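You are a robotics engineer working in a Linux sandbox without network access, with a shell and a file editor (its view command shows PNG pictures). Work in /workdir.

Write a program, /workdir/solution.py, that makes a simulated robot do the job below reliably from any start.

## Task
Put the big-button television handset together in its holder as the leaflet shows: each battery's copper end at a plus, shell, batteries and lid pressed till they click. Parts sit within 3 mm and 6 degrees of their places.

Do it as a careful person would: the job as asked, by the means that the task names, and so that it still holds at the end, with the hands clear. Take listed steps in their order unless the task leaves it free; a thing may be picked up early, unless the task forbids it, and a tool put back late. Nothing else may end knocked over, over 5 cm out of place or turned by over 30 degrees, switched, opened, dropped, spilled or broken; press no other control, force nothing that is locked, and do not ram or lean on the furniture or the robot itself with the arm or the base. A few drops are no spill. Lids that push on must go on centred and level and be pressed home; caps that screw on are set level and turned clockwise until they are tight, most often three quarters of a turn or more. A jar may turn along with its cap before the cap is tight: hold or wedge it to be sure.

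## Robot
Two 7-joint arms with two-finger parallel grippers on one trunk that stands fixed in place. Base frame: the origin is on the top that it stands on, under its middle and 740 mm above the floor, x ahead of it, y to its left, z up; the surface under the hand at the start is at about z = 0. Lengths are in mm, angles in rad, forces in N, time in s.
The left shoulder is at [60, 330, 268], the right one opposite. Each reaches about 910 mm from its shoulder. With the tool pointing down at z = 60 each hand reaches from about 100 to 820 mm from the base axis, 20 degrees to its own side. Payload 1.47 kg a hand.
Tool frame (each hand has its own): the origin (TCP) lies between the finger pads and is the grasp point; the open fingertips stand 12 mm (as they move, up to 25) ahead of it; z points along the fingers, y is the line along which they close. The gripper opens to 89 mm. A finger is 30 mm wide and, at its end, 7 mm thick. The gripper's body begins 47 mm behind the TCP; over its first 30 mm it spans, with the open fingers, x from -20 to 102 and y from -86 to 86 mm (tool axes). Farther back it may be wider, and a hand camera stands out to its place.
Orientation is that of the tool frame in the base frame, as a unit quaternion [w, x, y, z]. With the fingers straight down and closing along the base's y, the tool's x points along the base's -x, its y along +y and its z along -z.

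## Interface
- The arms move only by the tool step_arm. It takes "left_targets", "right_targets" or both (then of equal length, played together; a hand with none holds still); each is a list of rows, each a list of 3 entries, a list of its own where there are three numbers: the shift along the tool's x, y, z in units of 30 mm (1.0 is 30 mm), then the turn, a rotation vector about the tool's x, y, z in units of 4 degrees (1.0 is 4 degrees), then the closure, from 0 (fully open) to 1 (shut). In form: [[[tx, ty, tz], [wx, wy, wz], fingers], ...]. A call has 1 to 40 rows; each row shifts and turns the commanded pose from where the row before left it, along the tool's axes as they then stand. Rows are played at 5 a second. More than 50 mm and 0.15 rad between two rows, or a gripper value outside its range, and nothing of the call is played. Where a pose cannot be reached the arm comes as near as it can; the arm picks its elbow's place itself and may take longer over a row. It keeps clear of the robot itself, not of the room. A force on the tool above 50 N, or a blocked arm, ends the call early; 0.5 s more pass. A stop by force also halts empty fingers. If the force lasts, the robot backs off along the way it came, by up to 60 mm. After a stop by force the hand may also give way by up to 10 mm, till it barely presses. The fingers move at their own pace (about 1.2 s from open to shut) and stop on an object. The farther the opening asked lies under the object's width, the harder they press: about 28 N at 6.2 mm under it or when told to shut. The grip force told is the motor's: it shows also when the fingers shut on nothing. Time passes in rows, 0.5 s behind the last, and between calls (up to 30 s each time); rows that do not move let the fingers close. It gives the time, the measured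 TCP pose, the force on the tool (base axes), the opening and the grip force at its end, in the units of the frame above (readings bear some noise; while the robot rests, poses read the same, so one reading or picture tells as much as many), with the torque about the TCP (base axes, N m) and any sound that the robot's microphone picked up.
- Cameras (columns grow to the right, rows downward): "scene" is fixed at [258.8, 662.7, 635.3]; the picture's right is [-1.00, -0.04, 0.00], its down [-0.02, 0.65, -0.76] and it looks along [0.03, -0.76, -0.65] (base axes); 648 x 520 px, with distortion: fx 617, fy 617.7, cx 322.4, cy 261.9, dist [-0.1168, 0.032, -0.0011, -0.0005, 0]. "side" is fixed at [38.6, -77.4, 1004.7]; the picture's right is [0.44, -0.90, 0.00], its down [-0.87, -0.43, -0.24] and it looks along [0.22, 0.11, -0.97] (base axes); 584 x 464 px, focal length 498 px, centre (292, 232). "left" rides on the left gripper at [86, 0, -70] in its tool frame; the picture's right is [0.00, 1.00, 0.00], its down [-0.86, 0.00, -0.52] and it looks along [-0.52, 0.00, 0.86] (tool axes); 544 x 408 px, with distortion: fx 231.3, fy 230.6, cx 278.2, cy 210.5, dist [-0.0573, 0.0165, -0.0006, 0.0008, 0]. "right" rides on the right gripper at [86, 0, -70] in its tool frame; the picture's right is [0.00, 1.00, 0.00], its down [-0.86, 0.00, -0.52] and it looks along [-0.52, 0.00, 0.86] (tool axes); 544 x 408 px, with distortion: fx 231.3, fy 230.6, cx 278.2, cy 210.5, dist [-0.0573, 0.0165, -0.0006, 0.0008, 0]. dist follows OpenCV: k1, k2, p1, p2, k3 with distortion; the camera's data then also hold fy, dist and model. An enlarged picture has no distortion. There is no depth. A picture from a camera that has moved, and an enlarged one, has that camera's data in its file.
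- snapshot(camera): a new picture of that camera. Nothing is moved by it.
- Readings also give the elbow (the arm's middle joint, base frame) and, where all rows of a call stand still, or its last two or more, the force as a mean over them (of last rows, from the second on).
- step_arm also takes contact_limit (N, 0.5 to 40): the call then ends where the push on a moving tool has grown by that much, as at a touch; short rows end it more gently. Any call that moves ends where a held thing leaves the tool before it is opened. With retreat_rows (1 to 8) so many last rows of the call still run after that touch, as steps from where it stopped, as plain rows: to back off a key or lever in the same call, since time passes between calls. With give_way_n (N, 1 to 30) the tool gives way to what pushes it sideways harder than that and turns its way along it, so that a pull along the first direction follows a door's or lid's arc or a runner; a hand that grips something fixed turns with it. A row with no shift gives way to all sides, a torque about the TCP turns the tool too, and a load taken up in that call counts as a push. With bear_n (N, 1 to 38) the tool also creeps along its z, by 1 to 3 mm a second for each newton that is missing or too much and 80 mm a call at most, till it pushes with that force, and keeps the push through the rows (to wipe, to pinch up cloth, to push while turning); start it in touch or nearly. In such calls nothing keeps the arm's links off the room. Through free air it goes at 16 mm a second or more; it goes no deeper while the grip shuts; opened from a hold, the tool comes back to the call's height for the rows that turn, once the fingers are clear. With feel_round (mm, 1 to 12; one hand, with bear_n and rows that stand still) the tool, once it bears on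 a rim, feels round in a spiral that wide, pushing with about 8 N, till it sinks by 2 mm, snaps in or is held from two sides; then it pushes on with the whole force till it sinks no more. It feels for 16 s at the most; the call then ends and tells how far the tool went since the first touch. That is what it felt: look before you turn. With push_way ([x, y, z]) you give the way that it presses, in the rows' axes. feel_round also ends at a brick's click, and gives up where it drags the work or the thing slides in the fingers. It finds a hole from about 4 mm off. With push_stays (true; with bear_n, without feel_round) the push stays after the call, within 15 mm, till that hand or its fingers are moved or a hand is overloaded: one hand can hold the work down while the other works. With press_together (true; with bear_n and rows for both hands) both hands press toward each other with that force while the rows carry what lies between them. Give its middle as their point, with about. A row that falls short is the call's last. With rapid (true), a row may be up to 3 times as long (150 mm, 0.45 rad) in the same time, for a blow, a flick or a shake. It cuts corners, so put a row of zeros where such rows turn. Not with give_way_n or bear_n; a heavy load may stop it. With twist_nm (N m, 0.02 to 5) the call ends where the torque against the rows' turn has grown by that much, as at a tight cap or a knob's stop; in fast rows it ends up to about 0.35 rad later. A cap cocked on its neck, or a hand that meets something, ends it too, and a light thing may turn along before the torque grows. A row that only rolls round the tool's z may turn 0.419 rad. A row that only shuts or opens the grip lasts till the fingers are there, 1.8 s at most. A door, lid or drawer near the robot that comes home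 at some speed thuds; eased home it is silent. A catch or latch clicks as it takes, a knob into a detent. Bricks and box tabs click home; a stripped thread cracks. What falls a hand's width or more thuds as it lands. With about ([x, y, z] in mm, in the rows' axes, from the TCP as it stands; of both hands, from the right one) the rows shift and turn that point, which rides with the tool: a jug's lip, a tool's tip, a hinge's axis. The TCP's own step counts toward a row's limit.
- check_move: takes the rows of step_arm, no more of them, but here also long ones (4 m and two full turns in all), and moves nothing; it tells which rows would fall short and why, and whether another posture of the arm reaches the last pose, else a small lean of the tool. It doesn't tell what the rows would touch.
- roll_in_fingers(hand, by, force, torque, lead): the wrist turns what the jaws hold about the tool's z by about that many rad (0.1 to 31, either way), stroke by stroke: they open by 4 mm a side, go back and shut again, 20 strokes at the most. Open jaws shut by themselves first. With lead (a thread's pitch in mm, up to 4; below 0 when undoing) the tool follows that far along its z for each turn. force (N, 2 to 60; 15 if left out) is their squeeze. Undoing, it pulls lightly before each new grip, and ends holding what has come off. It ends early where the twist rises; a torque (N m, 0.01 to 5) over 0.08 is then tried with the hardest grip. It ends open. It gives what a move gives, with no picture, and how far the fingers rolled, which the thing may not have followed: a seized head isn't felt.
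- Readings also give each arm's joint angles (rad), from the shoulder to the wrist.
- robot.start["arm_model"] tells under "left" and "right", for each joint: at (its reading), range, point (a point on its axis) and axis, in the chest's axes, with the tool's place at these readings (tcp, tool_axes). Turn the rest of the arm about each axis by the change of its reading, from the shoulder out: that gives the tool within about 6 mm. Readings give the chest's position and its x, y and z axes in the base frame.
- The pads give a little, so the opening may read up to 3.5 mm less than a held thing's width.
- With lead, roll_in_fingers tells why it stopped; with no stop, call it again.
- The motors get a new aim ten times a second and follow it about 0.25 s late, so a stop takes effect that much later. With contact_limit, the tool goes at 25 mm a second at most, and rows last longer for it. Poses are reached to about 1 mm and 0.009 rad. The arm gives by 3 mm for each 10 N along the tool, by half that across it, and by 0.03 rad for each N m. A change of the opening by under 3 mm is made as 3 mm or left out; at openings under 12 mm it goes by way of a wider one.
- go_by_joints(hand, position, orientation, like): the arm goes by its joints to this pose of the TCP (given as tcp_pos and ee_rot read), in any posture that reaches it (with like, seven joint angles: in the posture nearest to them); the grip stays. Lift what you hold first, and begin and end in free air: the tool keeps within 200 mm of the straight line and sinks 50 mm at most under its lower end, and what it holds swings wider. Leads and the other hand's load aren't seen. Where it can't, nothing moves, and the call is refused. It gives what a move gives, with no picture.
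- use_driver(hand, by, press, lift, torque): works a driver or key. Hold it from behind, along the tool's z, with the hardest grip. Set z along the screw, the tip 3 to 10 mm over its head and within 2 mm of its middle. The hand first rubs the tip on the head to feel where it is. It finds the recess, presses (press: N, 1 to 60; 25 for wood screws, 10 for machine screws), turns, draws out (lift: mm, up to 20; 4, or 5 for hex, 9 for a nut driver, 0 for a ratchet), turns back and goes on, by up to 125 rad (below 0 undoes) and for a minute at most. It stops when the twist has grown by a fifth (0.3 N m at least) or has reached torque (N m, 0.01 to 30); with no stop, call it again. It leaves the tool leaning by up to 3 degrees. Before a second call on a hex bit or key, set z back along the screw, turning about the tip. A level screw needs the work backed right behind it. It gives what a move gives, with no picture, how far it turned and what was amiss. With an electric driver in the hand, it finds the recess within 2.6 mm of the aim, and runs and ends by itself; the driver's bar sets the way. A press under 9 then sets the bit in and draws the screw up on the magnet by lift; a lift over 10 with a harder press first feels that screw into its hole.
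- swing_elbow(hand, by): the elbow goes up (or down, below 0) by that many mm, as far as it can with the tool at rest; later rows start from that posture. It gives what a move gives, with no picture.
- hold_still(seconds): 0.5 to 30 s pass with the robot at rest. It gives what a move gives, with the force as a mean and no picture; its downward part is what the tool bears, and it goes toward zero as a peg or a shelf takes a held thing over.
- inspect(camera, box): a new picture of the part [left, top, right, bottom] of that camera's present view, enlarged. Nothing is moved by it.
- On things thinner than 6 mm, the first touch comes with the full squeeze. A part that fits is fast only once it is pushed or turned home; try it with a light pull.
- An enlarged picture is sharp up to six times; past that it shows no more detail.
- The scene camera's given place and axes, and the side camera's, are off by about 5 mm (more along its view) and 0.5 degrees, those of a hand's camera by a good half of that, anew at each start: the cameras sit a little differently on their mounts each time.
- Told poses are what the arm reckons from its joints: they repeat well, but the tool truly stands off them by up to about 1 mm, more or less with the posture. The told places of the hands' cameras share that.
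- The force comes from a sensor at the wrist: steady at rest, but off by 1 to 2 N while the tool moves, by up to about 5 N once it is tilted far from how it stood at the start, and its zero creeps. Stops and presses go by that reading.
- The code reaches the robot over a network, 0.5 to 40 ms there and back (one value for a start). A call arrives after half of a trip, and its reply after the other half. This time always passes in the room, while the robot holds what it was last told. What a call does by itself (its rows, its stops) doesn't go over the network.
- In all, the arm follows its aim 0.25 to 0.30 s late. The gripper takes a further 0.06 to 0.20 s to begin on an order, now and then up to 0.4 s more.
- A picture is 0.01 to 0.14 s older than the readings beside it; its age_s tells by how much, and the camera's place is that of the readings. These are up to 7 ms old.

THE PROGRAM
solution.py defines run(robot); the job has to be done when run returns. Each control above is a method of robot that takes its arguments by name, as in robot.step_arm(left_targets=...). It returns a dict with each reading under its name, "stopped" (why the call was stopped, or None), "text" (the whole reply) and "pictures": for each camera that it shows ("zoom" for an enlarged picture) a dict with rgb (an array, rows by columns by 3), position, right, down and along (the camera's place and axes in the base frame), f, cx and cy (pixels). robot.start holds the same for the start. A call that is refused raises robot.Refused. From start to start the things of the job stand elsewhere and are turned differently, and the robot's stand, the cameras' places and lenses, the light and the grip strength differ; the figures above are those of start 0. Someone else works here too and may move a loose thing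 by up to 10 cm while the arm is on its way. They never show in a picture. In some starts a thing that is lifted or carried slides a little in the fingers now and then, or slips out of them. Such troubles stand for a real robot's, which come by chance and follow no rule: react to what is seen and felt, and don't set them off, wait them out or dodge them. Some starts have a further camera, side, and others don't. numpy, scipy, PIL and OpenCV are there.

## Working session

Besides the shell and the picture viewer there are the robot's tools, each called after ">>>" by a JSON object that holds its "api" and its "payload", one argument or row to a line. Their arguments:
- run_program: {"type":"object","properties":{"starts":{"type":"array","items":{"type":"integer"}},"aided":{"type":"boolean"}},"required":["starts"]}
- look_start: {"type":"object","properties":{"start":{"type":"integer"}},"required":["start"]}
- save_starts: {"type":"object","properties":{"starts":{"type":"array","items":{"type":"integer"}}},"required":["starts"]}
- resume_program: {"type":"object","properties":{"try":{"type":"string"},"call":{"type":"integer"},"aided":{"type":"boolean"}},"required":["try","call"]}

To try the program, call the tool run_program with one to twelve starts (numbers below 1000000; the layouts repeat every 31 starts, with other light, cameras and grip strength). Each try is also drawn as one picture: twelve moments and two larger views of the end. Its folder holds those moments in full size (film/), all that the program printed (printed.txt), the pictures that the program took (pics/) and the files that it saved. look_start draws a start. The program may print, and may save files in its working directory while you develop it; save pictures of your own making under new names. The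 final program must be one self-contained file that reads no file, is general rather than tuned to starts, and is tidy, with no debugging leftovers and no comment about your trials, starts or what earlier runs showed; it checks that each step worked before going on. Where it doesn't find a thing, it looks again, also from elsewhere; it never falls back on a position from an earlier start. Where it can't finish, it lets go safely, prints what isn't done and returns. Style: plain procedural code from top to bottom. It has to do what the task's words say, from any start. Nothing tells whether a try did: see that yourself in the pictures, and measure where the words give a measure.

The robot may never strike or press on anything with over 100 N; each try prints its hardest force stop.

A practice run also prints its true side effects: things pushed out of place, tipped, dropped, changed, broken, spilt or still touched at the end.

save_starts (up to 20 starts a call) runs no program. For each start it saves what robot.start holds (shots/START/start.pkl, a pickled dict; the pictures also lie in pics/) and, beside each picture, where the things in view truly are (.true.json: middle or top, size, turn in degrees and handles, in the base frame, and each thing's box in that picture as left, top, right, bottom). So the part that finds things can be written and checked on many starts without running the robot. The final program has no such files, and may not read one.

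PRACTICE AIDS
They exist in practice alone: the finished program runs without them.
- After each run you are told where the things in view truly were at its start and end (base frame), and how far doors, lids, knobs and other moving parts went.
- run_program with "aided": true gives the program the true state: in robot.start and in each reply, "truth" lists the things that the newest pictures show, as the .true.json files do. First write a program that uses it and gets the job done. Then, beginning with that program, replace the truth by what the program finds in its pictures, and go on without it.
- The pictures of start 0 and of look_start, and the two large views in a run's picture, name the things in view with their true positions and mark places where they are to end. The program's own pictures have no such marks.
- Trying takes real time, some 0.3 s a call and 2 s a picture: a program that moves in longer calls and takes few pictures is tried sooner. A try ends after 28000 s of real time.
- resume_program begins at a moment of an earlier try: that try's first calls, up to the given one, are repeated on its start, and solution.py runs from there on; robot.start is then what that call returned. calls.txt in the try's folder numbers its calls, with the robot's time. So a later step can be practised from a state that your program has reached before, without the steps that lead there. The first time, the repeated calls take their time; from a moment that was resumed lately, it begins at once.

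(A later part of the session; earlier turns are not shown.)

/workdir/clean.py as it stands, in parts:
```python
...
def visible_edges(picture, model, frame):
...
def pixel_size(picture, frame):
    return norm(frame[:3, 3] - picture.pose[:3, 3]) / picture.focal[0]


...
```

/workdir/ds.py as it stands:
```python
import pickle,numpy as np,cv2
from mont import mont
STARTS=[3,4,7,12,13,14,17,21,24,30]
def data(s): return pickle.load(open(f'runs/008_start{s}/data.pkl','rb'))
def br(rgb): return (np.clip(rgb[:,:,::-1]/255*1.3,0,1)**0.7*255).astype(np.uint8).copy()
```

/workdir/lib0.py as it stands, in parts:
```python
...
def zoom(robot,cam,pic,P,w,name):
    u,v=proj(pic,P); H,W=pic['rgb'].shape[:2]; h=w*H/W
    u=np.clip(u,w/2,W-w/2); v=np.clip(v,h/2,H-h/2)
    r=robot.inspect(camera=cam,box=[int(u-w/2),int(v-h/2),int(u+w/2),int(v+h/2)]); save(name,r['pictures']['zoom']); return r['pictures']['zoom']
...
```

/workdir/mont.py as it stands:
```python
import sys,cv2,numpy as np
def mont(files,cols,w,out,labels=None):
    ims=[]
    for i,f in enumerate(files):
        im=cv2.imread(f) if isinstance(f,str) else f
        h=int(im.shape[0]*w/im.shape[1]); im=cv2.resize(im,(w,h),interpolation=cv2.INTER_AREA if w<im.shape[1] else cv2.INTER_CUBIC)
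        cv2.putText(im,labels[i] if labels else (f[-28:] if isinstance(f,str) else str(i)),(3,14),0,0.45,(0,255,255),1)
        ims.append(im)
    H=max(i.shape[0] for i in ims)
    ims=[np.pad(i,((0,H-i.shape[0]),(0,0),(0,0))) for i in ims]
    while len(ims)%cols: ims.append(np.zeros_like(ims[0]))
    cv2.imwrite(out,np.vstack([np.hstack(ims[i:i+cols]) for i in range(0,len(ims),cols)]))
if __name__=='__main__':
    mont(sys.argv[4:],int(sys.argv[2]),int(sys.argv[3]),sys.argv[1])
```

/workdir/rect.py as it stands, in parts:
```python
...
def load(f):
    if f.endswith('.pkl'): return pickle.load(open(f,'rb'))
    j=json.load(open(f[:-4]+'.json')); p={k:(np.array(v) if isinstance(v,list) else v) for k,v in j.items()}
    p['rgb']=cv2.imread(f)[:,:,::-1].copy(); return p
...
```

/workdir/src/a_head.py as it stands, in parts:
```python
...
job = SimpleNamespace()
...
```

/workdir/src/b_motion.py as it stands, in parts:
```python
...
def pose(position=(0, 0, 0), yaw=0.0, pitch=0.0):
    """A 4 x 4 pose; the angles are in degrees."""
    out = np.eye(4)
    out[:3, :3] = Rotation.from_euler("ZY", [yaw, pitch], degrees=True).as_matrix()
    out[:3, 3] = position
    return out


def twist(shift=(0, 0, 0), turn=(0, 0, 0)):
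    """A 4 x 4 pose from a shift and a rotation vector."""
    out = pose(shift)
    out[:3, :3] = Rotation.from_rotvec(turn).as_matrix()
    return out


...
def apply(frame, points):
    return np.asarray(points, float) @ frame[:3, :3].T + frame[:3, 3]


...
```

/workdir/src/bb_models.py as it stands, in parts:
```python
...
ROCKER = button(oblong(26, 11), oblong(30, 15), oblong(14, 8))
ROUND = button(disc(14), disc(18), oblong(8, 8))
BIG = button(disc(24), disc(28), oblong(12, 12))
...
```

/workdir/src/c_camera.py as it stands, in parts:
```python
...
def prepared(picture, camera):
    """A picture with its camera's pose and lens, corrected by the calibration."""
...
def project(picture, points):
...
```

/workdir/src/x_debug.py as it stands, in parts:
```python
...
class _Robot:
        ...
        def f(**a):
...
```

```bash
cd /workdir && wc -l src/*; cut -c1-200 runs/009_start0/log.txt | head -120
```

```text
   19 src/a_head.py
  183 src/b_motion.py
   82 src/bb_models.py
   67 src/c_camera.py
  130 src/d_fit.py
   72 src/e_find.py
  123 src/f_look.py
  105 src/g_work.py
   25 src/h_main.py
   54 src/x_debug.py
  860 total
[1 0s] fit#1 identify HOLES 0.93 (354.71,-38.08,1.37 y-89.86 t0.2,-0.0) d (-1.16,0.10,1.37 y0.00 t0.2,-0.0)
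[2 3s] step l go/park 11 (-629.76,-31.06,300.10 y164.91 t-0.1,0.2) F [ 0.   0.  -0.2] o 88.7   {"left joints allow a turn about the tool's z of": [1.571, -5.585]}
[3 5s] step r go/calibrate 5 (-0.25,10.99,196.20 y94.56 t0.0,0.0) F [ 0.2 -0.1  0.3] o 88.7   {"right joints allow a turn about the tool's z of": [5.411, -0.698]}
[5 5s] fit#2 identify HOLES 0.99 (-0.35,-0.04,2.98 y0.11 t-0.0,-0.0) d (0.64,-1.55,2.98 y-0.08 t-0.0,-0.0)
[7 5s] fit#3 calibrate shell 0.91 (-0.07,-0.11,4.22 y-0.02 t0.1,0.1) d (0.93,-1.11,4.22 y-0.02 t0.1,0.1)
[8 8s] step r go/calibrate 10 (29.30,-39.30,86.40 y34.31 t0.2,-0.1) F [-0.1 -0.2 -0.1] o 88.7   {"right joints allow a turn about the tool's z of": [4.363, -1.745]}
[10 8s] fit#4 calibrate shell 0.64 (0.64,2.02,4.44 y0.11 t-0.0,0.2) d (0.62,-2.98,4.44 y0.11 t-0.0,0.2)
[11 12s] step r go/calibrate 16 (45.20,7.03,94.50 y-65.30 t0.1,0.1) F [-0.1 -0.1  0.1] o 88.7   {"right joints allow a turn about the tool's z of": [2.793, -3.316]}
[13 12s] fit#5 calibrate shell 0.83 (4.34,0.31,4.14 y0.01 t0.3,-0.0) d (1.35,2.32,4.14 y0.01 t0.3,-0.0)
[14 15s] step r go/calibrate 9 (26.05,-71.59,153.70 y-15.62 t0.0,0.2) F [ 0.2 -0.3 -0.2] o 88.7   {"right joints allow a turn about the tool's z of": [4.189, -3.491]}
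[16 15s] fit#6 calibrate shell 0.88 (2.98,2.09,4.57 y-0.05 t0.3,0.1) d (-0.03,-0.89,4.57 y-0.05 t0.3,0.1)
[16 15s] mount [-1.7  -2.08  3.35] [ 0.08 -0.21  0.13] 1.0007 bench (354.54,-39.90,0.14 y-89.95 t0.0,0.0)
[17 18s] step r go/look_for 11 (-0.59,-103.54,254.26 y-90.16 t0.1,-0.2) F [ 0.  -0.1 -0.1] o 88.7   {"right joints allow a turn about the tool's z of": [2.793, -5.236]}
[19 18s] fit#7 identify ROCKER 0.81 (-240.62,1.23,-0.14 y-148.11 t-0.0,-0.0) d (-0.04,-0.29,-0.00 y2.02 t-0.0,-0.0)
[20 18s] fit#8 identify ROCKER 0.33 (148.34,-151.76,-0.15 y-131.47 t-0.0,-0.0) d (0.32,0.33,-0.01 y-6.07 t-0.0,-0.0)
[21 18s] fit#9 identify ROCKER 0.88 (-156.38,57.79,-0.12 y-92.49 t0.0,-0.0) d (-0.84,-1.35,0.02 y8.69 t0.0,-0.0)
[22 18s] fit#10 identify BIG 0.87 (-190.12,-22.67,-0.22 y160.58 t-0.0,-0.0) d (-0.39,-0.36,-0.08 y-7.38 t-0.0,-0.0)
[23 18s] fit#11 identify SQUARE 0.34 (157.91,-145.01,-0.15 y179.18 t-0.0,-0.0) d (-0.07,0.57,-0.01 y-1.03 t-0.0,-0.0)
[24 18s] fit#12 identify SQUARE 0.33 (243.98,-109.49,-0.14 y-172.40 t0.0,-0.0) d (0.32,0.08,0.01 y3.17 t0.0,-0.0)
[25 18s] fit#13 identify SQUARE 0.83 (-73.97,-101.34,-0.12 y-178.69 t-0.0,-0.0) d (-0.19,-0.15,0.02 y2.01 t-0.0,-0.0)
[26 18s] fit#14 identify SQUARE 0.88 (-187.38,-115.01,-0.12 y-160.52 t-0.0,0.0) d (0.18,0.05,0.02 y-1.85 t-0.0,0.0)
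[27 18s] fit#15 identify SQUARE 0.86 (-39.35,-102.93,-0.12 y-167.07 t-0.0,-0.0) d (0.45,-0.24,0.03 y-0.34 t-0.0,-0.0)
[28 18s] fit#16 identify BACK 0.97 (-2.85,-186.76,-0.81 y-19.31 t-0.0,0.1) d (-0.25,-0.73,-0.67 y-0.23 t-0.0,0.1)
[29 18s] fit#17 identify BATTERY 0.91 (256.11,-118.95,4.80 y143.55 t1.2,0.0) d (-0.09,0.09,-0.31 y-0.96 t1.2,0.0)
[30 18s] fit#18 identify BATTERY 0.95 (148.87,-157.93,2.25 y47.45 t1.7,-0.0) d (0.22,-1.90,-2.86 y1.24 t1.7,-0.0)
[31 21s] step r go/look_for 4 (0.61,9.46,249.06 y-89.96 t14.7,0.2) F [-0.3 -0.1  0.1] o 88.7   {"right joints allow a turn about the tool's z of": [2.967, -4.189]}
[33 21s] fit#19 identify ROUND 0.90 (-104.42,123.81,-0.12 y-99.17 t-0.0,0.0) d (0.09,0.41,0.02 y1.81 t-0.0,0.0)
[34 21s] fit#20 identify SQUARE 0.82 (-252.44,99.91,-0.13 y127.41 t0.0,-0.0) d (-0.39,-0.21,0.01 y-3.31 t0.0,-0.0)
[35 21s] fit#21 identify BOARD 0.99 (15.69,106.22,11.54 y0.90 t-0.0,-0.0) d (0.19,-0.31,-0.32 y0.30 t-0.0,-0.0)
[36 21s] fit#22 identify LID 0.81 (175.18,56.77,19.00 y178.75 t0.0,0.0) d (-0.62,-0.30,0.14 y0.47 t0.0,0.0)
[36 21s] ==== plan round button right 180 (-104.42,123.81,-0.12 y-99.17 t-0.0,0.0)
[37 28s] step r go/pick_up 26 (-104.60,123.95,70.36 y80.89 t-0.2,0.0) F [ 0.2  0.  -0.2] o 22.0   {"right joints allow a turn about the tool's z of": [5.934, -1.396]}
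[38 28s] fit#23 pick_up ROUND 0.84 (-104.89,122.87,-0.00 y-98.18 t-0.0,0.0) d (0.02,0.41,0.12 y-2.02 t0.0,0.0)
[39 29s] step r pick_up/assemble 2 (-105.80,122.75,50.96 y81.58 t0.2,-0.1) F [ 0.2 -0.2 -0.3] o 22.0   {"right joints allow a turn about the tool's z of": [5.934, -1.396]}
[40 32s] step r creep/pick_up 10 (-104.80,122.95,34.46 y82.04 t0.2,-0.0) F [-0.2 -0.1  0. ] o 22.0 {'contact_limit': 4.0}  {"right joints allow a turn about the tool's z of": [5.934, -1.396]}
[41 33s] step r set_opening/pick_up 1 (-104.90,122.95,34.56 y82.04 t0.2,-0.0) F [-0.1 -0.1  0.3] o 7.6   {"right joints allow a turn about the tool's z of": [5.934, -1.396]}
[42 33s] fit#24 in_hand ROUND 0.49 (-105.54,123.09,0.10 y-98.31 t-0.0,0.1) d (-0.21,-0.08,0.00 y-0.13 t-0.0,0.0)
[42 33s] held (-0.19,0.66,34.46 y-179.65 t0.2,-0.0)
[43 36s] step r go/put_in 9 (74.51,10.70,53.96 y90.18 t0.1,0.1) F [-0.1 -0.4 -0.1] o 7.6   {"right joints allow a turn about the tool's z of": [5.585, -0.524]}
[44 36s] fit#25 in_hand ROUND 0.55 (73.56,11.40,19.51 y-90.47 t-0.1,-0.0) d (-0.33,0.03,0.00 y-0.30 t-0.0,0.0)
[44 36s] held (-0.77,0.88,34.45 y-179.35 t0.2,-0.1)
[45 36s] fit#26 put_in shell 0.72 (-0.55,-0.21,-0.03 y0.11 t0.0,-0.0) d (-0.55,-0.21,-0.03 y0.11 t0.0,-0.0)
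[46 37s] step r align/put_in 2 (73.21,9.60,54.06 y90.87 t0.1,0.2) F [ 0.2 -0.5 -0.2] o 7.6   {"right joints allow a turn about the tool's z of": [5.585, -0.524]}
[47 38s] step r align/put_in 2 (73.11,10.70,52.86 y90.87 t0.1,0.2) F [-0.1 -0.2 -0.3] o 7.6   {"right joints allow a turn about the tool's z of": [5.585, -0.524]}
[48 39s] step r align/put_in 2 (73.31,10.60,53.96 y90.87 t0.1,-0.3) F [-0.1 -0.2 -0.3] o 7.6   {"right joints allow a turn about the tool's z of": [5.585, -0.524]}
[49 40s] step r align/put_in 2 (73.41,10.50,53.06 y90.41 t0.6,0.2) F [ 0.1 -0.1 -0.1] o 7.6   {"right joints allow a turn about the tool's z of": [5.585, -0.524]}
[50 41s] step r align/put_in 2 (73.81,10.20,53.76 y90.87 t0.1,0.2) F [-0.1 -0.2  0.1] o 7.6   {"right joints allow a turn about the tool's z of": [5.585, -0.524]}
[50 41s] align err (0.12,-0.45,-0.33 y-0.11 t0.1,-0.2)
[51 42s] step r creep/put_in/assemble 4 (73.31,9.90,48.96 y90.87 t0.1,0.2) F [ 0.5 -0.1  0. ] o 7.6 {'contact_limit': 4.0}  {"right joints allow a turn about the tool's z of": [5.585, -0.524]}
[52 44s] step r set_opening/put_in/assem 1 (73.21,9.90,48.96 y90.87 t0.0,-0.2) F [-0.2 -0.2  0. ] o 15.6   {"right joints allow a turn about the tool's z of": [5.585, -0.524]}
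[53 45s] step r lift/put_in/assemble 3 (73.21,9.80,73.46 y90.87 t0.0,-0.2) F [-0.3 -0.2  0. ] o 15.6   {"right joints allow a turn about the tool's z of": [5.585, -0.524]}
[54 45s] fit#27 put_in ROUND 0.88 (73.37,9.92,10.98 y-89.30 t-0.0,0.0) d (1.01,0.94,0.01 y0.58 t-0.0,0.0)
[54 45s] ==== plan first rocker right 270 (-240.62,1.23,-0.14 y-148.11 t-0.0,-0.0)
[55 48s] step r go/pick_up 10 (-241.10,1.66,70.06 y122.00 t0.3,0.2) F [-0.3  0.1 -0.1] o 27.6   {"right joints allow a turn about the tool's z of": [6.283, -0.873]}
[56 48s] fit#28 pick_up ROCKER 0.86 (-242.13,-0.07,0.10 y-148.30 t-0.0,-0.0) d (0.02,0.48,0.25 y-0.19 t-0.0,-0.0)
[57 49s] step r pick_up/assemble 2 (-241.50,0.06,50.96 y121.75 t-0.2,-0.1) F [ 0.1 -0.1 -0.1] o 27.6   {"right joints allow a turn about the tool's z of": [6.109, -0.873]}
[58 51s] step r creep/pick_up 10 (-242.50,-0.34,34.96 y121.28 t0.2,0.2) F [ 0.  -0.1  0.1] o 27.6 {'contact_limit': 4.0}  {"right joints allow a turn about the tool's z of": [6.109, -0.873]}
[59 53s] step r set_opening/pick_up 1 (-242.50,-0.34,34.86 y121.28 t0.2,0.2) F [0.  0.  0.1] o 13.7   {"right joints allow a turn about the tool's z of": [6.109, -0.873]}
[60 53s] fit#29 in_hand ROCKER 0.69 (-243.08,0.28,0.00 y-148.35 t-0.0,0.0) d (-0.10,-0.06,-0.00 y-0.05 t-0.0,0.0)
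[60 53s] held (-0.94,0.07,34.85 y-90.38 t0.2,0.2)
[61 56s] step r go/put_in 10 (39.91,11.83,56.16 y89.61 t-0.2,0.0) F [0.2 0.  0. ] o 13.7   {"right joints allow a turn about the tool's z of": [5.585, -0.524]}
[62 56s] fit#30 in_hand ROCKER 0.68 (40.06,13.35,21.30 y179.53 t-0.2,-0.4) d (0.04,-0.19,-0.01 y-0.46 t0.0,-0.0)
[62 56s] held (-1.39,-0.14,34.86 y-89.92 t0.2,0.2)
[63 56s] fit#31 put_in shell 0.87 (0.31,-0.56,0.09 y0.08 t0.0,0.0) d (0.31,-0.56,0.09 y0.08 t0.0,0.0)
[64 57s] step r align/put_in 2 (39.91,10.93,53.86 y90.18 t0.3,0.5) F [ 0.  -0.3 -0.4] o 13.7   {"right joints allow a turn about the tool's z of": [5.585, -0.524]}
[65 58s] step r align/put_in 2 (41.01,11.12,53.76 y90.18 t0.5,0.0) F [ 0.  -0.1 -0.3] o 13.7   {"right joints allow a turn about the tool's z of": [5.585, -0.524]}
[66 59s] step r align/put_in 2 (40.21,9.83,53.96 y90.18 t-0.1,0.5) F [ 0.1 -0.2 -0.1] o 13.7   {"right joints allow a turn about the tool's z of": [5.585, -0.524]}
[67 60s] step r align/put_in 2 (40.01,11.03,54.06 y90.18 t0.5,0.0) F [ 0.1 -0.3 -0.2] o 13.7   {"right joints allow a turn about the tool's z of": [5.585, -0.524]}
[68 61s] step r align/put_in 2 (40.01,11.03,54.06 y90.18 t0.3,0.0) F [ 0.  -0.2 -0.1] o 13.7   {"right joints allow a turn about the tool's z of": [5.585, -0.524]}
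[68 61s] align err (-0.30,0.27,-0.10 y-0.02 t-0.1,0.2)
[69 62s] step r creep/put_in/assemble 4 (40.91,10.82,49.26 y90.18 t-0.1,0.5) F [ 0.1 -0.1 -0.2] o 13.7 {'contact_limit': 4.0}  {"right joints allow a turn about the tool's z of": [5.585, -0.524]}
[70 63s] step r set_opening/put_in/assem 1 (41.01,10.72,49.16 y90.18 t-0.1,0.5) F [-0.3 -0.2  0.1] o 21.7   {"right joints allow a turn about the tool's z of": [5.585, -0.524]}
[71 64s] step r lift/put_in/assemble 3 (40.51,10.42,74.06 y90.18 t-0.1,0.5) F [-0.1 -0.2  0.1] o 21.7   {"right joints allow a turn about the tool's z of": [5.411, -0.524]}
[72 64s] fit#32 put_in ROCKER 0.81 (40.56,11.32,11.10 y179.95 t-0.1,-0.0) d (-0.26,0.67,0.01 y-0.13 t-0.1,-0.0)
[72 64s] ==== plan second rocker right 180 (-156.38,57.79,-0.12 y-92.49 t0.0,-0.0)
[73 67s] step r go/pick_up 8 (-156.35,57.89,69.66 y87.66 t0.1,-0.1) F [ 0.  -0.1 -0.3] o 21.7   {"right joints allow a turn about the tool's z of": [5.76, -1.396]}
[74 67s] fit#33 pick_up ROCKER 0.91 (-157.91,56.93,0.04 y-90.92 t0.0,0.0) d (-0.02,0.21,0.16 y1.57 t0.0,0.0)
[75 68s] step r pick_up/assemble 2 (-157.75,56.79,50.86 y88.81 t0.1,-0.0) F [ 0.  -0.3 -0.1] o 21.7   {"right joints allow a turn about the tool's z of": [5.934, -1.396]}
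[76 70s] step r creep/pick_up 10 (-157.95,57.19,34.76 y89.15 t0.1,-0.0) F [-0.1 -0.3  0.1] o 21.7 {'contact_limit': 4.0}  {"right joints allow a turn about the tool's z of": [5.934, -1.396]}
[77 72s] step r set_opening/pick_up 1 (-158.05,57.09,34.96 y89.15 t-0.3,0.0) F [0.  0.  0.3] o 7.6   {"right joints allow a turn about the tool's z of": [5.934, -1.396]}
[78 72s] fit#34 in_hand ROCKER 0.42 (-157.53,57.48,0.24 y-92.15 t-0.4,-0.0) d (-0.64,0.47,-0.00 y-1.22 t0.0,-0.0)
[78 72s] held (-0.19,-0.52,34.72 y-178.70 t0.1,-0.0)
[79 76s] step r go/put_in 16 (40.39,-11.58,54.86 y1.09 t0.0,-0.2) F [ 0.  -0.3 -0.1] o 7.6   {"right joints allow a turn about the tool's z of": [3.84, -2.094]}
[80 76s] fit#35 in_hand ROCKER 0.59 (40.75,-12.19,20.14 y-179.81 t-0.1,0.1) d (0.09,0.00,0.00 y0.40 t0.0,-0.0)
[80 76s] held (-0.35,-0.53,34.72 y-179.10 t0.1,0.0)
[81 76s] fit#36 put_in shell 0.75 (0.43,-0.81,0.07 y-0.05 t0.0,-0.0) d (0.43,-0.81,0.07 y-0.05 t0.0,-0.0)
[82 77s] step r align/put_in 2 (40.49,-12.88,54.06 y1.25 t0.0,-0.2) F [ 0.1 -0.3  0. ] o 7.6   {"right joints allow a turn about the tool's z of": [3.84, -2.094]}
[83 78s] step r align/put_in 2 (39.59,-13.17,53.66 y0.76 t0.5,0.3) F [-0.2 -0.2  0. ] o 7.6   {"right joints allow a turn about the tool's z of": [3.84, -2.094]}
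[84 79s] step r align/put_in 2 (39.99,-12.47,54.16 y0.76 t0.0,-0.2) F [-0.1 -0.1 -0.2] o 7.6   {"right joints allow a turn about the tool's z of": [3.84, -2.094]}
[85 80s] step r align/put_in 2 (40.09,-12.47,52.96 y0.76 t0.0,-0.2) F [-0.1  0.  -0.1] o 7.6   {"right joints allow a turn about the tool's z of": [3.84, -2.094]}
[86 81s] step r align/put_in 2 (40.09,-12.57,53.96 y0.76 t0.0,-0.2) F [-0.2 -0.3 -0.3] o 7.6   {"right joints allow a turn about the tool's z of": [3.84, -2.094]}
[86 81s] align err (-0.00,0.23,-0.16 y0.09 t0.1,0.1)
[87 82s] step r creep/put_in/assemble 4 (39.99,-13.77,48.86 y1.41 t-0.0,0.3) F [ 0.1 -0.5  0. ] o 7.6 {'contact_limit': 4.0}  {"right joints allow a turn about the tool's z of": [3.84, -2.094]}
[88 84s] step r set_opening/put_in/assem 1 (39.99,-13.77,48.96 y1.25 t-0.0,0.3) F [ 0.1 -0.5  0.1] o 15.6   {"right joints allow a turn about the tool's z of": [3.84, -2.094]}
[89 85s] step r lift/put_in/assemble 3 (40.19,-13.37,73.86 y1.25 t-0.0,0.3) F [-0.1 -0.3 -0.2] o 15.6   {"right joints allow a turn about the tool's z of": [3.84, -2.094]}
[90 85s] fit#37 put_in ROCKER 0.83 (39.70,-13.40,11.08 y-179.31 t-0.1,0.1) d (0.72,0.06,0.00 y0.74 t-0.1,0.1)
[90 85s] ==== plan big button right 180 (-190.12,-22.67,-0.22 y160.58 t-0.0,-0.0)
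[91 87s] step r go/pick_up 8 (-190.42,-22.18,69.86 y-19.68 t-0.0,0.0) F [ 0.  -0.3 -0.3] o 25.6   {"right joints allow a turn about the tool's z of": [3.84, -3.491]}
[92 87s] fit#38 pick_up BIG 0.80 (-191.09,-23.70,-0.08 y160.44 t-0.0,-0.0) d (0.04,0.17,0.14 y-0.14 t-0.0,-0.0)
[93 88s] step r pick_up/assemble 2 (-191.12,-23.68,50.86 y-19.59 t0.0,-0.0) F [ 0.  -0.4 -0.2] o 25.6   {"right joints allow a turn about the tool's z of": [3.84, -3.491]}
[94 91s] step r creep/pick_up 10 (-190.72,-23.88,34.36 y-19.68 t0.2,-0.0) F [ 0.  -0.2  0.1] o 25.6 {'contact_limit': 4.0}  {"right joints allow a turn about the tool's z of": [3.84, -3.491]}
[95 92s] step r set_opening/pick_up 1 (-190.82,-23.88,34.46 y-19.68 t0.2,-0.0) F [-0.1 -0.2  0.3] o 11.6   {"right joints allow a turn about the tool's z of": [3.84, -3.491]}
[96 92s] fit#39 in_hand BIG 0.54 (-190.06,-23.27,0.02 y160.23 t-0.0,-0.0) d (-0.13,-0.76,-0.00 y-0.21 t0.0,0.0)
[96 92s] held (-0.61,0.85,34.44 y-179.91 t0.2,0.0)
[97 95s] step r go/put_in 9 (1.70,-0.14,55.76 y0.28 t0.0,-0.2) F [ 0.  -0.2 -0.2] o 11.6   {"right joints allow a turn about the tool's z of": [4.014, -2.269]}
[98 95s] fit#40 in_hand BIG 0.59 (2.89,0.64,21.31 y-179.96 t-0.2,0.1) d (-0.08,-0.03,-0.00 y-0.15 t-0.0,0.0)
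[98 95s] held (-1.19,0.88,34.44 y-179.76 t0.2,0.0)
[99 95s] fit#41 put_in shell 0.85 (-0.13,-0.61,0.02 y-0.04 t-0.0,0.0) d (-0.13,-0.61,0.02 y-0.04 t-0.0,0.0)
[100 96s] step r align/put_in 2 (0.60,-1.14,53.56 y0.36 t0.0,-0.2) F [ 0.  -0.3 -0.2] o 11.6   {"right joints allow a turn about the tool's z of": [4.014, -2.269]}
[101 97s] step r align/put_in 2 (0.80,-1.14,53.46 y0.36 t0.6,-0.1) F [ 0.2 -0.3  0. ] o 11.6   {"right joints allow a turn about the tool's z of": [4.014, -2.269]}
[102 98s] step r align/put_in 2 (0.60,-1.04,53.46 y-0.21 t-0.0,0.0) F [-0.1 -0.4 -0.2] o 11.6   {"right joints allow a turn about the tool's z of": [4.014, -2.269]}
[103 99s] step r align/put_in 2 (0.60,-2.04,53.46 y0.36 t0.5,-0.2) F [ 0.1 -0.3 -0.2] o 11.6   {"right joints allow a turn about the tool's z of": [4.014, -2.269]}
[104 100s] step r align/put_in 2 (0.80,-1.24,53.26 y0.28 t-0.0,0.0) F [ 0.  -0.5 -0.2] o 11.6   {"right joints allow a turn about the tool's z of": [4.014, -2.269]}
[104 100s] align err (-0.00,0.23,0.21 y-0.08 t0.2,-0.0)
[105 101s] step r creep/put_in/assemble 4 (0.80,-1.14,50.46 y0.28 t0.0,-0.2) F [ 0.2 -0.2 -0.1] o 11.6 {'contact_limit': 4.0} stopped in row 4 (right hand): the force on the tool changed by as much as
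[106 102s] step r lift/put_in/assemble 1 (0.90,-1.04,54.46 y0.36 t-0.0,0.0) F [ 0.  -0.2 -0.3] o 11.6   {"right joints allow a turn about the tool's z of": [4.014, -2.269]}
[107 102s] fit#42 in_hand BIG 0.58 (1.79,-0.18,20.01 y-179.81 t-0.2,-0.0) d (-0.20,0.02,-0.00 y0.07 t0.0,0.0)
[107 102s] held (-0.90,0.86,34.45 y-179.83 t0.2,0.0)
[108 102s] fit#43 put_in shell 0.79 (-0.60,-0.63,0.01 y-0.02 t0.0,0.0) d (-0.60,-0.63,0.01 y-0.02 t0.0,0.0)
[109 103s] step r align/put_in 2 (1.00,-0.94,53.46 y0.28 t0.0,-0.2) F [ 0.  -0.2 -0.3] o 11.6   {"right joints allow a turn about the tool's z of": [4.014, -2.269]}
```

```bash
cd /workdir && cat > fv.py <<'EOF'
import sys
from mont import mont
d=sys.argv[1]; ns=sys.argv[4:]
mont([f'runs/{d}/fit{int(n):03d}.jpg' for n in ns],int(sys.argv[2]),int(sys.argv[3]),'v/a.png',ns)
EOF
python fv.py 009_start0 3 600 24 25 26 34 39 40; grep -n "yellow" -A32 runs/009_start0/log.txt | grep -v align/ | cut -c1-125 | tail -22
```

```text
246-[217 216s] held (-2.00,-0.54,34.75 y-89.21 t-0.1,0.1)
247-[218 218s] step l go/put_in 8 (-58.46,10.78,56.29 y90.95 t0.2,0.1) F [0.2 0.1 0.1] o 7.6   {"left joints allow a turn abo
248-[219 218s] fit#71 in_hand SQUARE 0.82 (-58.18,12.68,21.52 y179.98 t0.2,0.1) d (-0.09,-0.03,-0.00 y-0.17 t0.0,-0.0)
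249-[219 218s] held (-2.03,-0.37,34.76 y-89.04 t-0.1,0.2)
250-[220 218s] fit#72 put_in shell 0.80 (0.19,-0.03,0.01 y0.00 t-0.0,0.0) d (0.19,-0.03,0.01 y0.00 t-0.0,0.0)
254-[223 222s] align err (-0.06,0.14,0.39 y0.02 t-0.1,-0.2)
255-[224 223s] step l creep/put_in/assemble 4 (-58.35,10.38,50.09 y90.95 t0.2,0.1) F [0.5 0.2 0.2] o 7.6 {'contact_limit': 4.
256-[225 224s] step l set_opening/put_in/assem 1 (-58.35,10.28,49.39 y90.95 t0.2,0.1) F [0.3 0.2 0. ] o 15.6   {"left joints 
257-[226 225s] step l lift/put_in/assemble 3 (-58.75,10.08,74.59 y90.95 t0.2,0.0) F [ 0.4  0.3 -0.1] o 15.6   {"left joints a
258-[227 225s] fit#73 put_in SQUARE 0.39 (-58.18,13.58,11.02 y-179.55 t0.1,-0.0) d (0.37,-1.12,0.01 y0.45 t0.1,-0.0)
259-[227 225s] ==== plan blue button left 270 (-39.16,-103.44,0.01 y-166.99 t-0.0,-0.0)
260-[228 227s] step l go/pick_up 6 (-39.00,-103.31,69.79 y102.77 t0.0,-0.1) F [0.2 0.1 0.1] o 21.7   {"left joints allow a tu
261-[229 227s] fit#74 pick_up SQUARE 0.94 (-39.56,-103.62,0.23 y-167.06 t-0.0,0.0) d (-0.41,0.31,0.22 y-3.07 t-0.0,0.0)
262-[230 228s] step l pick_up/assemble 2 (-39.60,-103.61,50.89 y103.36 t0.1,0.0) F [0.4 0.2 0.1] o 21.7   {"left joints allow
263-[231 231s] step l creep/pick_up 9 (-39.90,-103.71,34.89 y102.77 t0.1,0.0) F [0.3 0.1 0.1] o 21.7 {'contact_limit': 4.0}  
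264-[232 232s] step l set_opening/pick_up 1 (-39.90,-103.71,34.79 y102.77 t0.1,0.0) F [0.3 0.2 0. ] o 7.6   {"left joints all
265-[233 232s] fit#75 in_hand SQUARE 0.48 (-39.01,-102.87,0.13 y-167.31 t0.0,-0.0) d (0.03,-0.78,-0.00 y-0.25 t0.0,-0.0)
266-[233 232s] held (-0.69,-1.06,34.66 y-89.92 t0.0,0.1)
267-[234 234s] step l go/put_in 6 (-58.74,-12.62,56.19 y90.26 t-0.0,-0.0) F [0.5 0.2 0.1] o 7.6   {"left joints allow a turn 
268-[235 234s] fit#76 in_hand SQUARE 0.55 (-57.70,-12.35,21.53 y-179.74 t0.0,-0.1) d (-0.48,-0.07,-0.00 y0.08 t0.0,0.0)
269-[235 234s] held (-0.27,-1.04,34.66 y-90.00 t-0.0,0.1)
270-[236 234s] fit#77 put_in shell 0.78 (0.65,-0.10,0.01 y-0.03 t-0.0,0.0) d (0.65,-0.10,0.01 y-0.03 t-0.0,0.0)
```

View /workdir/v/a.png

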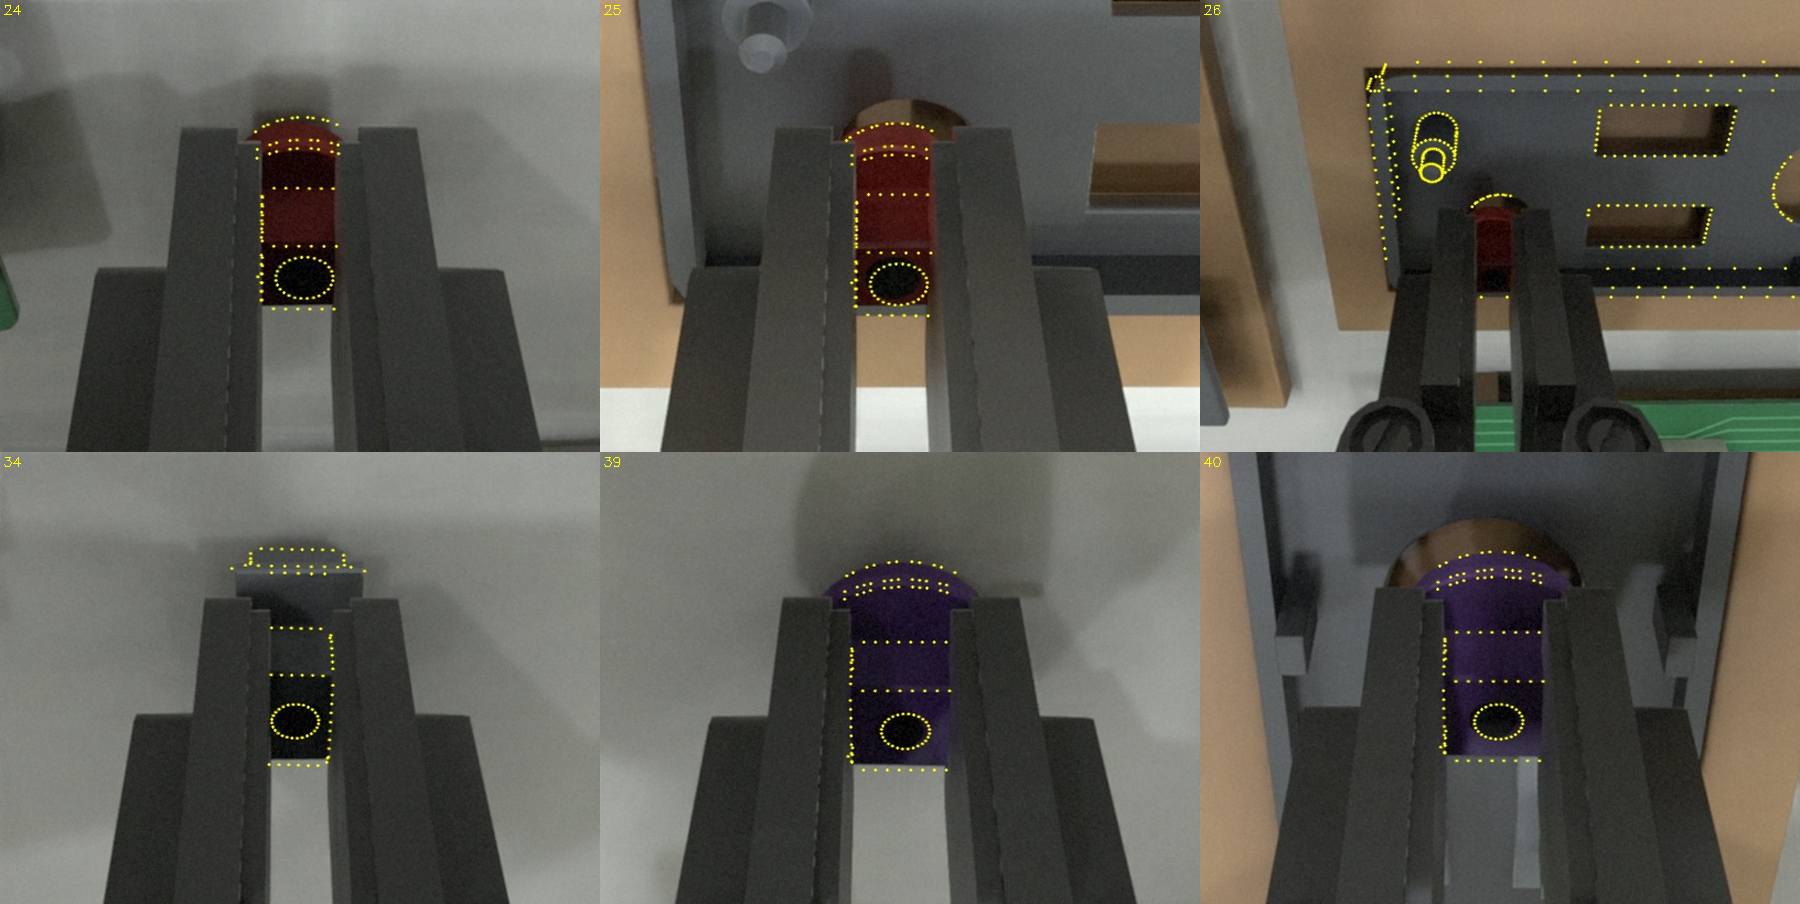

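```bash
cd /workdir && cat >> lib.py <<'EOF'
import json
def loadpic(f,camera,mount=(np.eye(4),1.)):
    j=json.load(open(f+'.json')); j['rgb']=cv2.imread(f+'.png')[:,:,::-1].copy()
    job.mount={'x':mount}; p=prepared(j,'x'); p.camera=camera; return p
def crop(p,frame,mm,size=600,pt=(0,0,7)):
    c=project(p,apply(frame,pt)); r=mm/pixel_size(p,frame)/2; z=size/2/r
    A=np.array([[z,0,size/2-z*c[0]],[0,z,size/2-z*c[1]]]); return A
def overlay(p,model,frame,mm,size=600,pt=(0,0,7),gain=2.0):
    A=crop(p,frame,mm,size,pt); im=cv2.warpAffine((np.clip(p.rgb[:,:,::-1]/255*gain,0,1)**0.7*255).astype(np.uint8),A,(size,size),flags=cv2.INTER_CUBIC)
    for u in project(p,apply(frame,visible_edges(p,model,frame)[0])): cv2.circle(im,tuple(np.round((A@[*u,1])*4).astype(int).tolist()),5,(0,255,255),-1,cv2.LINE_AA,2)
    return im
EOF
ls runs/009_start0/pics | grep png | sed -n 20,45p | tr '\n' ' '; cat > t13.py <<'EOF'
from lib import *
m=(twist((-1.7,-2.08,3.35),np.radians((0.08,-0.21,0.13))),1.0007); B=pose((354.54,-39.90,0.14),-89.95)
d='runs/009_start0/pics/'
ims=[]
for n,M,f in((38,ROUND,pose((-104.89,122.87,0),-98.18)),(56,ROCKER,pose((-242.13,-0.07,0.1),-148.3)),(92,BIG,pose((-191.09,-23.7,0),160.44))):
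    p=loadpic(d+f'{n:03d}_zoom','right',m); ims.append(overlay(p,M,B@f,36))
mont(ims,3,600,'v/a.png')
EOF
python t13.py
```

```text
025_zoom.png 026_zoom.png 027_zoom.png 028_zoom.png 029_zoom.png 030_zoom.png 031_zoom.png 032_zoom.png 033_zoom.png 035_right.png 036_zoom.png 037_zoom.png 038_zoom.png 039_zoom.png 042_zoom.png 047_zoom.png 049_zoom.png 050_zoom.png 061_zoom.png 063_zoom.png 068_zoom.png 070_zoom.png 071_zoom.png 082_zoom.png 084_zoom.png 089_zoom.png Traceback (most recent call last):
  File "/workdir/t13.py", line 6, in <module>
    p=loadpic(d+f'{n:03d}_zoom','right',m); ims.append(overlay(p,M,B@f,36))
  File "/workdir/lib.py", line 28, in loadpic
    j=json.load(open(f+'.json')); j['rgb']=cv2.imread(f+'.png')[:,:,::-1].copy()
                ~~~~^^^^^^^^^^^
FileNotFoundError: [Errno 2] No such file or directory: 'runs/009_start0/pics/056_zoom.json'
```

View /workdir/v/a.png

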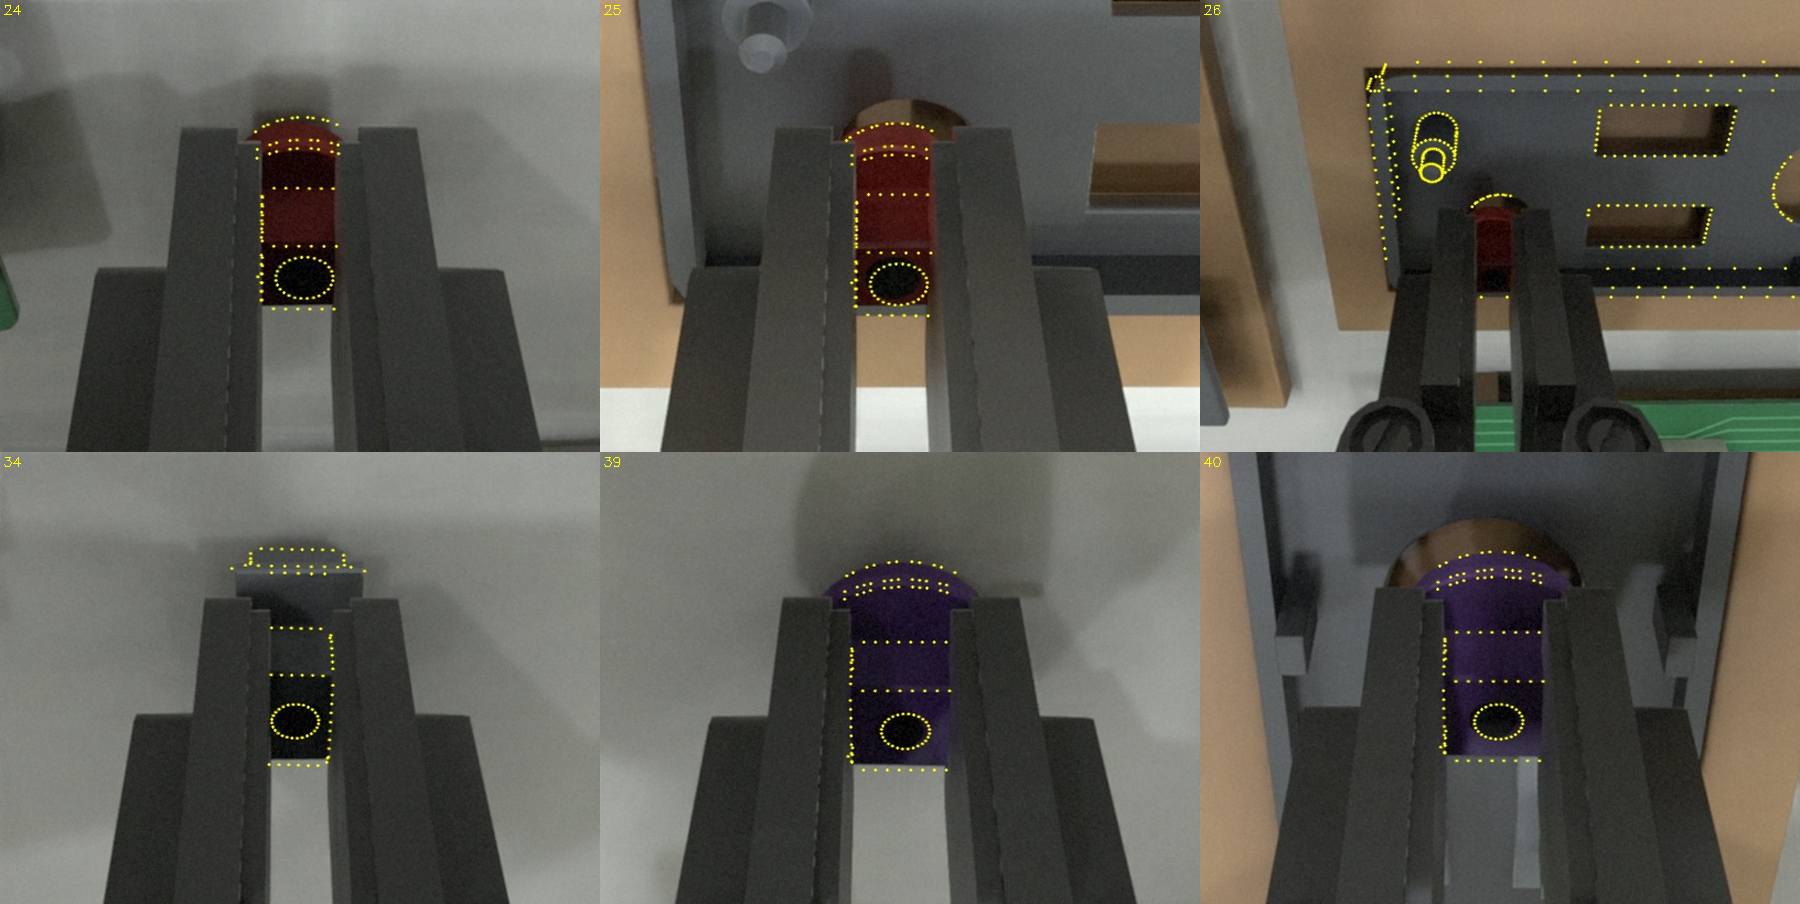

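```bash
cd /workdir && rm v/a.png; cat > t13.py <<'EOF'
from lib import *
m=(twist((-1.7,-2.08,3.35),np.radians((0.08,-0.21,0.13))),1.0007); B=pose((354.54,-39.90,0.14),-89.95)
d='runs/009_start0/pics/'
Z=sorted(f[:-4] for f in glob.glob(d+'*zoom.png')); k=Z.index(d+'042_zoom')
ims=[]
for n,M,f in((0,ROUND,pose((-104.89,122.87,0),-98.18)),(5,ROCKER,pose((-242.13,-0.07,0.1),-148.3)),(15,BIG,pose((-191.09,-23.7,0),160.44))):
    p=loadpic(Z[k+n],'right',m); ims.append(overlay(p,M,B@f,36))
mont(ims,3,600,'v/a.png')
print(json.load(open(Z[k]+'.json')))
EOF
python t13.py; head -c 1500 runs/009_start0/calls.txt | tail -c 700
```

```text
{'position': [392.9, 78.7, 140.4], 'right': [0.1578, 0.9875, -0.0017], 'down': [0.8426, -0.1338, 0.5217], 'along': [0.515, -0.0837, -0.8531], 'f': 1375.9, 'cx': 252.3, 'cy': 141.5, 'age_s': 0.025}
spect
46 36.9 s step_arm
47 37.9 s step_arm
48 38.8 s step_arm
49 39.8 s step_arm
50 40.8 s step_arm
51 42.2 s step_arm
52 43.8 s step_arm
53 45.0 s step_arm
54 45.0 s inspect
55 47.7 s step_arm
56 47.7 s inspect
57 48.8 s step_arm
58 51.4 s step_arm
59 52.7 s step_arm
60 52.8 s inspect
61 55.6 s step_arm
62 55.6 s inspect
63 55.7 s inspect
64 56.8 s step_arm
65 57.8 s step_arm
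66 58.7 s step_arm
67 59.7 s step_arm
68 60.7 s step_arm
69 62.1 s step_arm
70 63.1 s step_arm
71 64.3 s step_arm
72 64.3 s inspect
73 66.6 s step_arm
74 66.6 s inspect
75 67.7 s step_arm
76 70.3 s step_arm
77 71.7 s step_arm
78 71.7 s inspect
79 75.6 s step_arm
80 75.6 s inspect
81 75.7 s inspect
82 76.8 s step_arm
8
```

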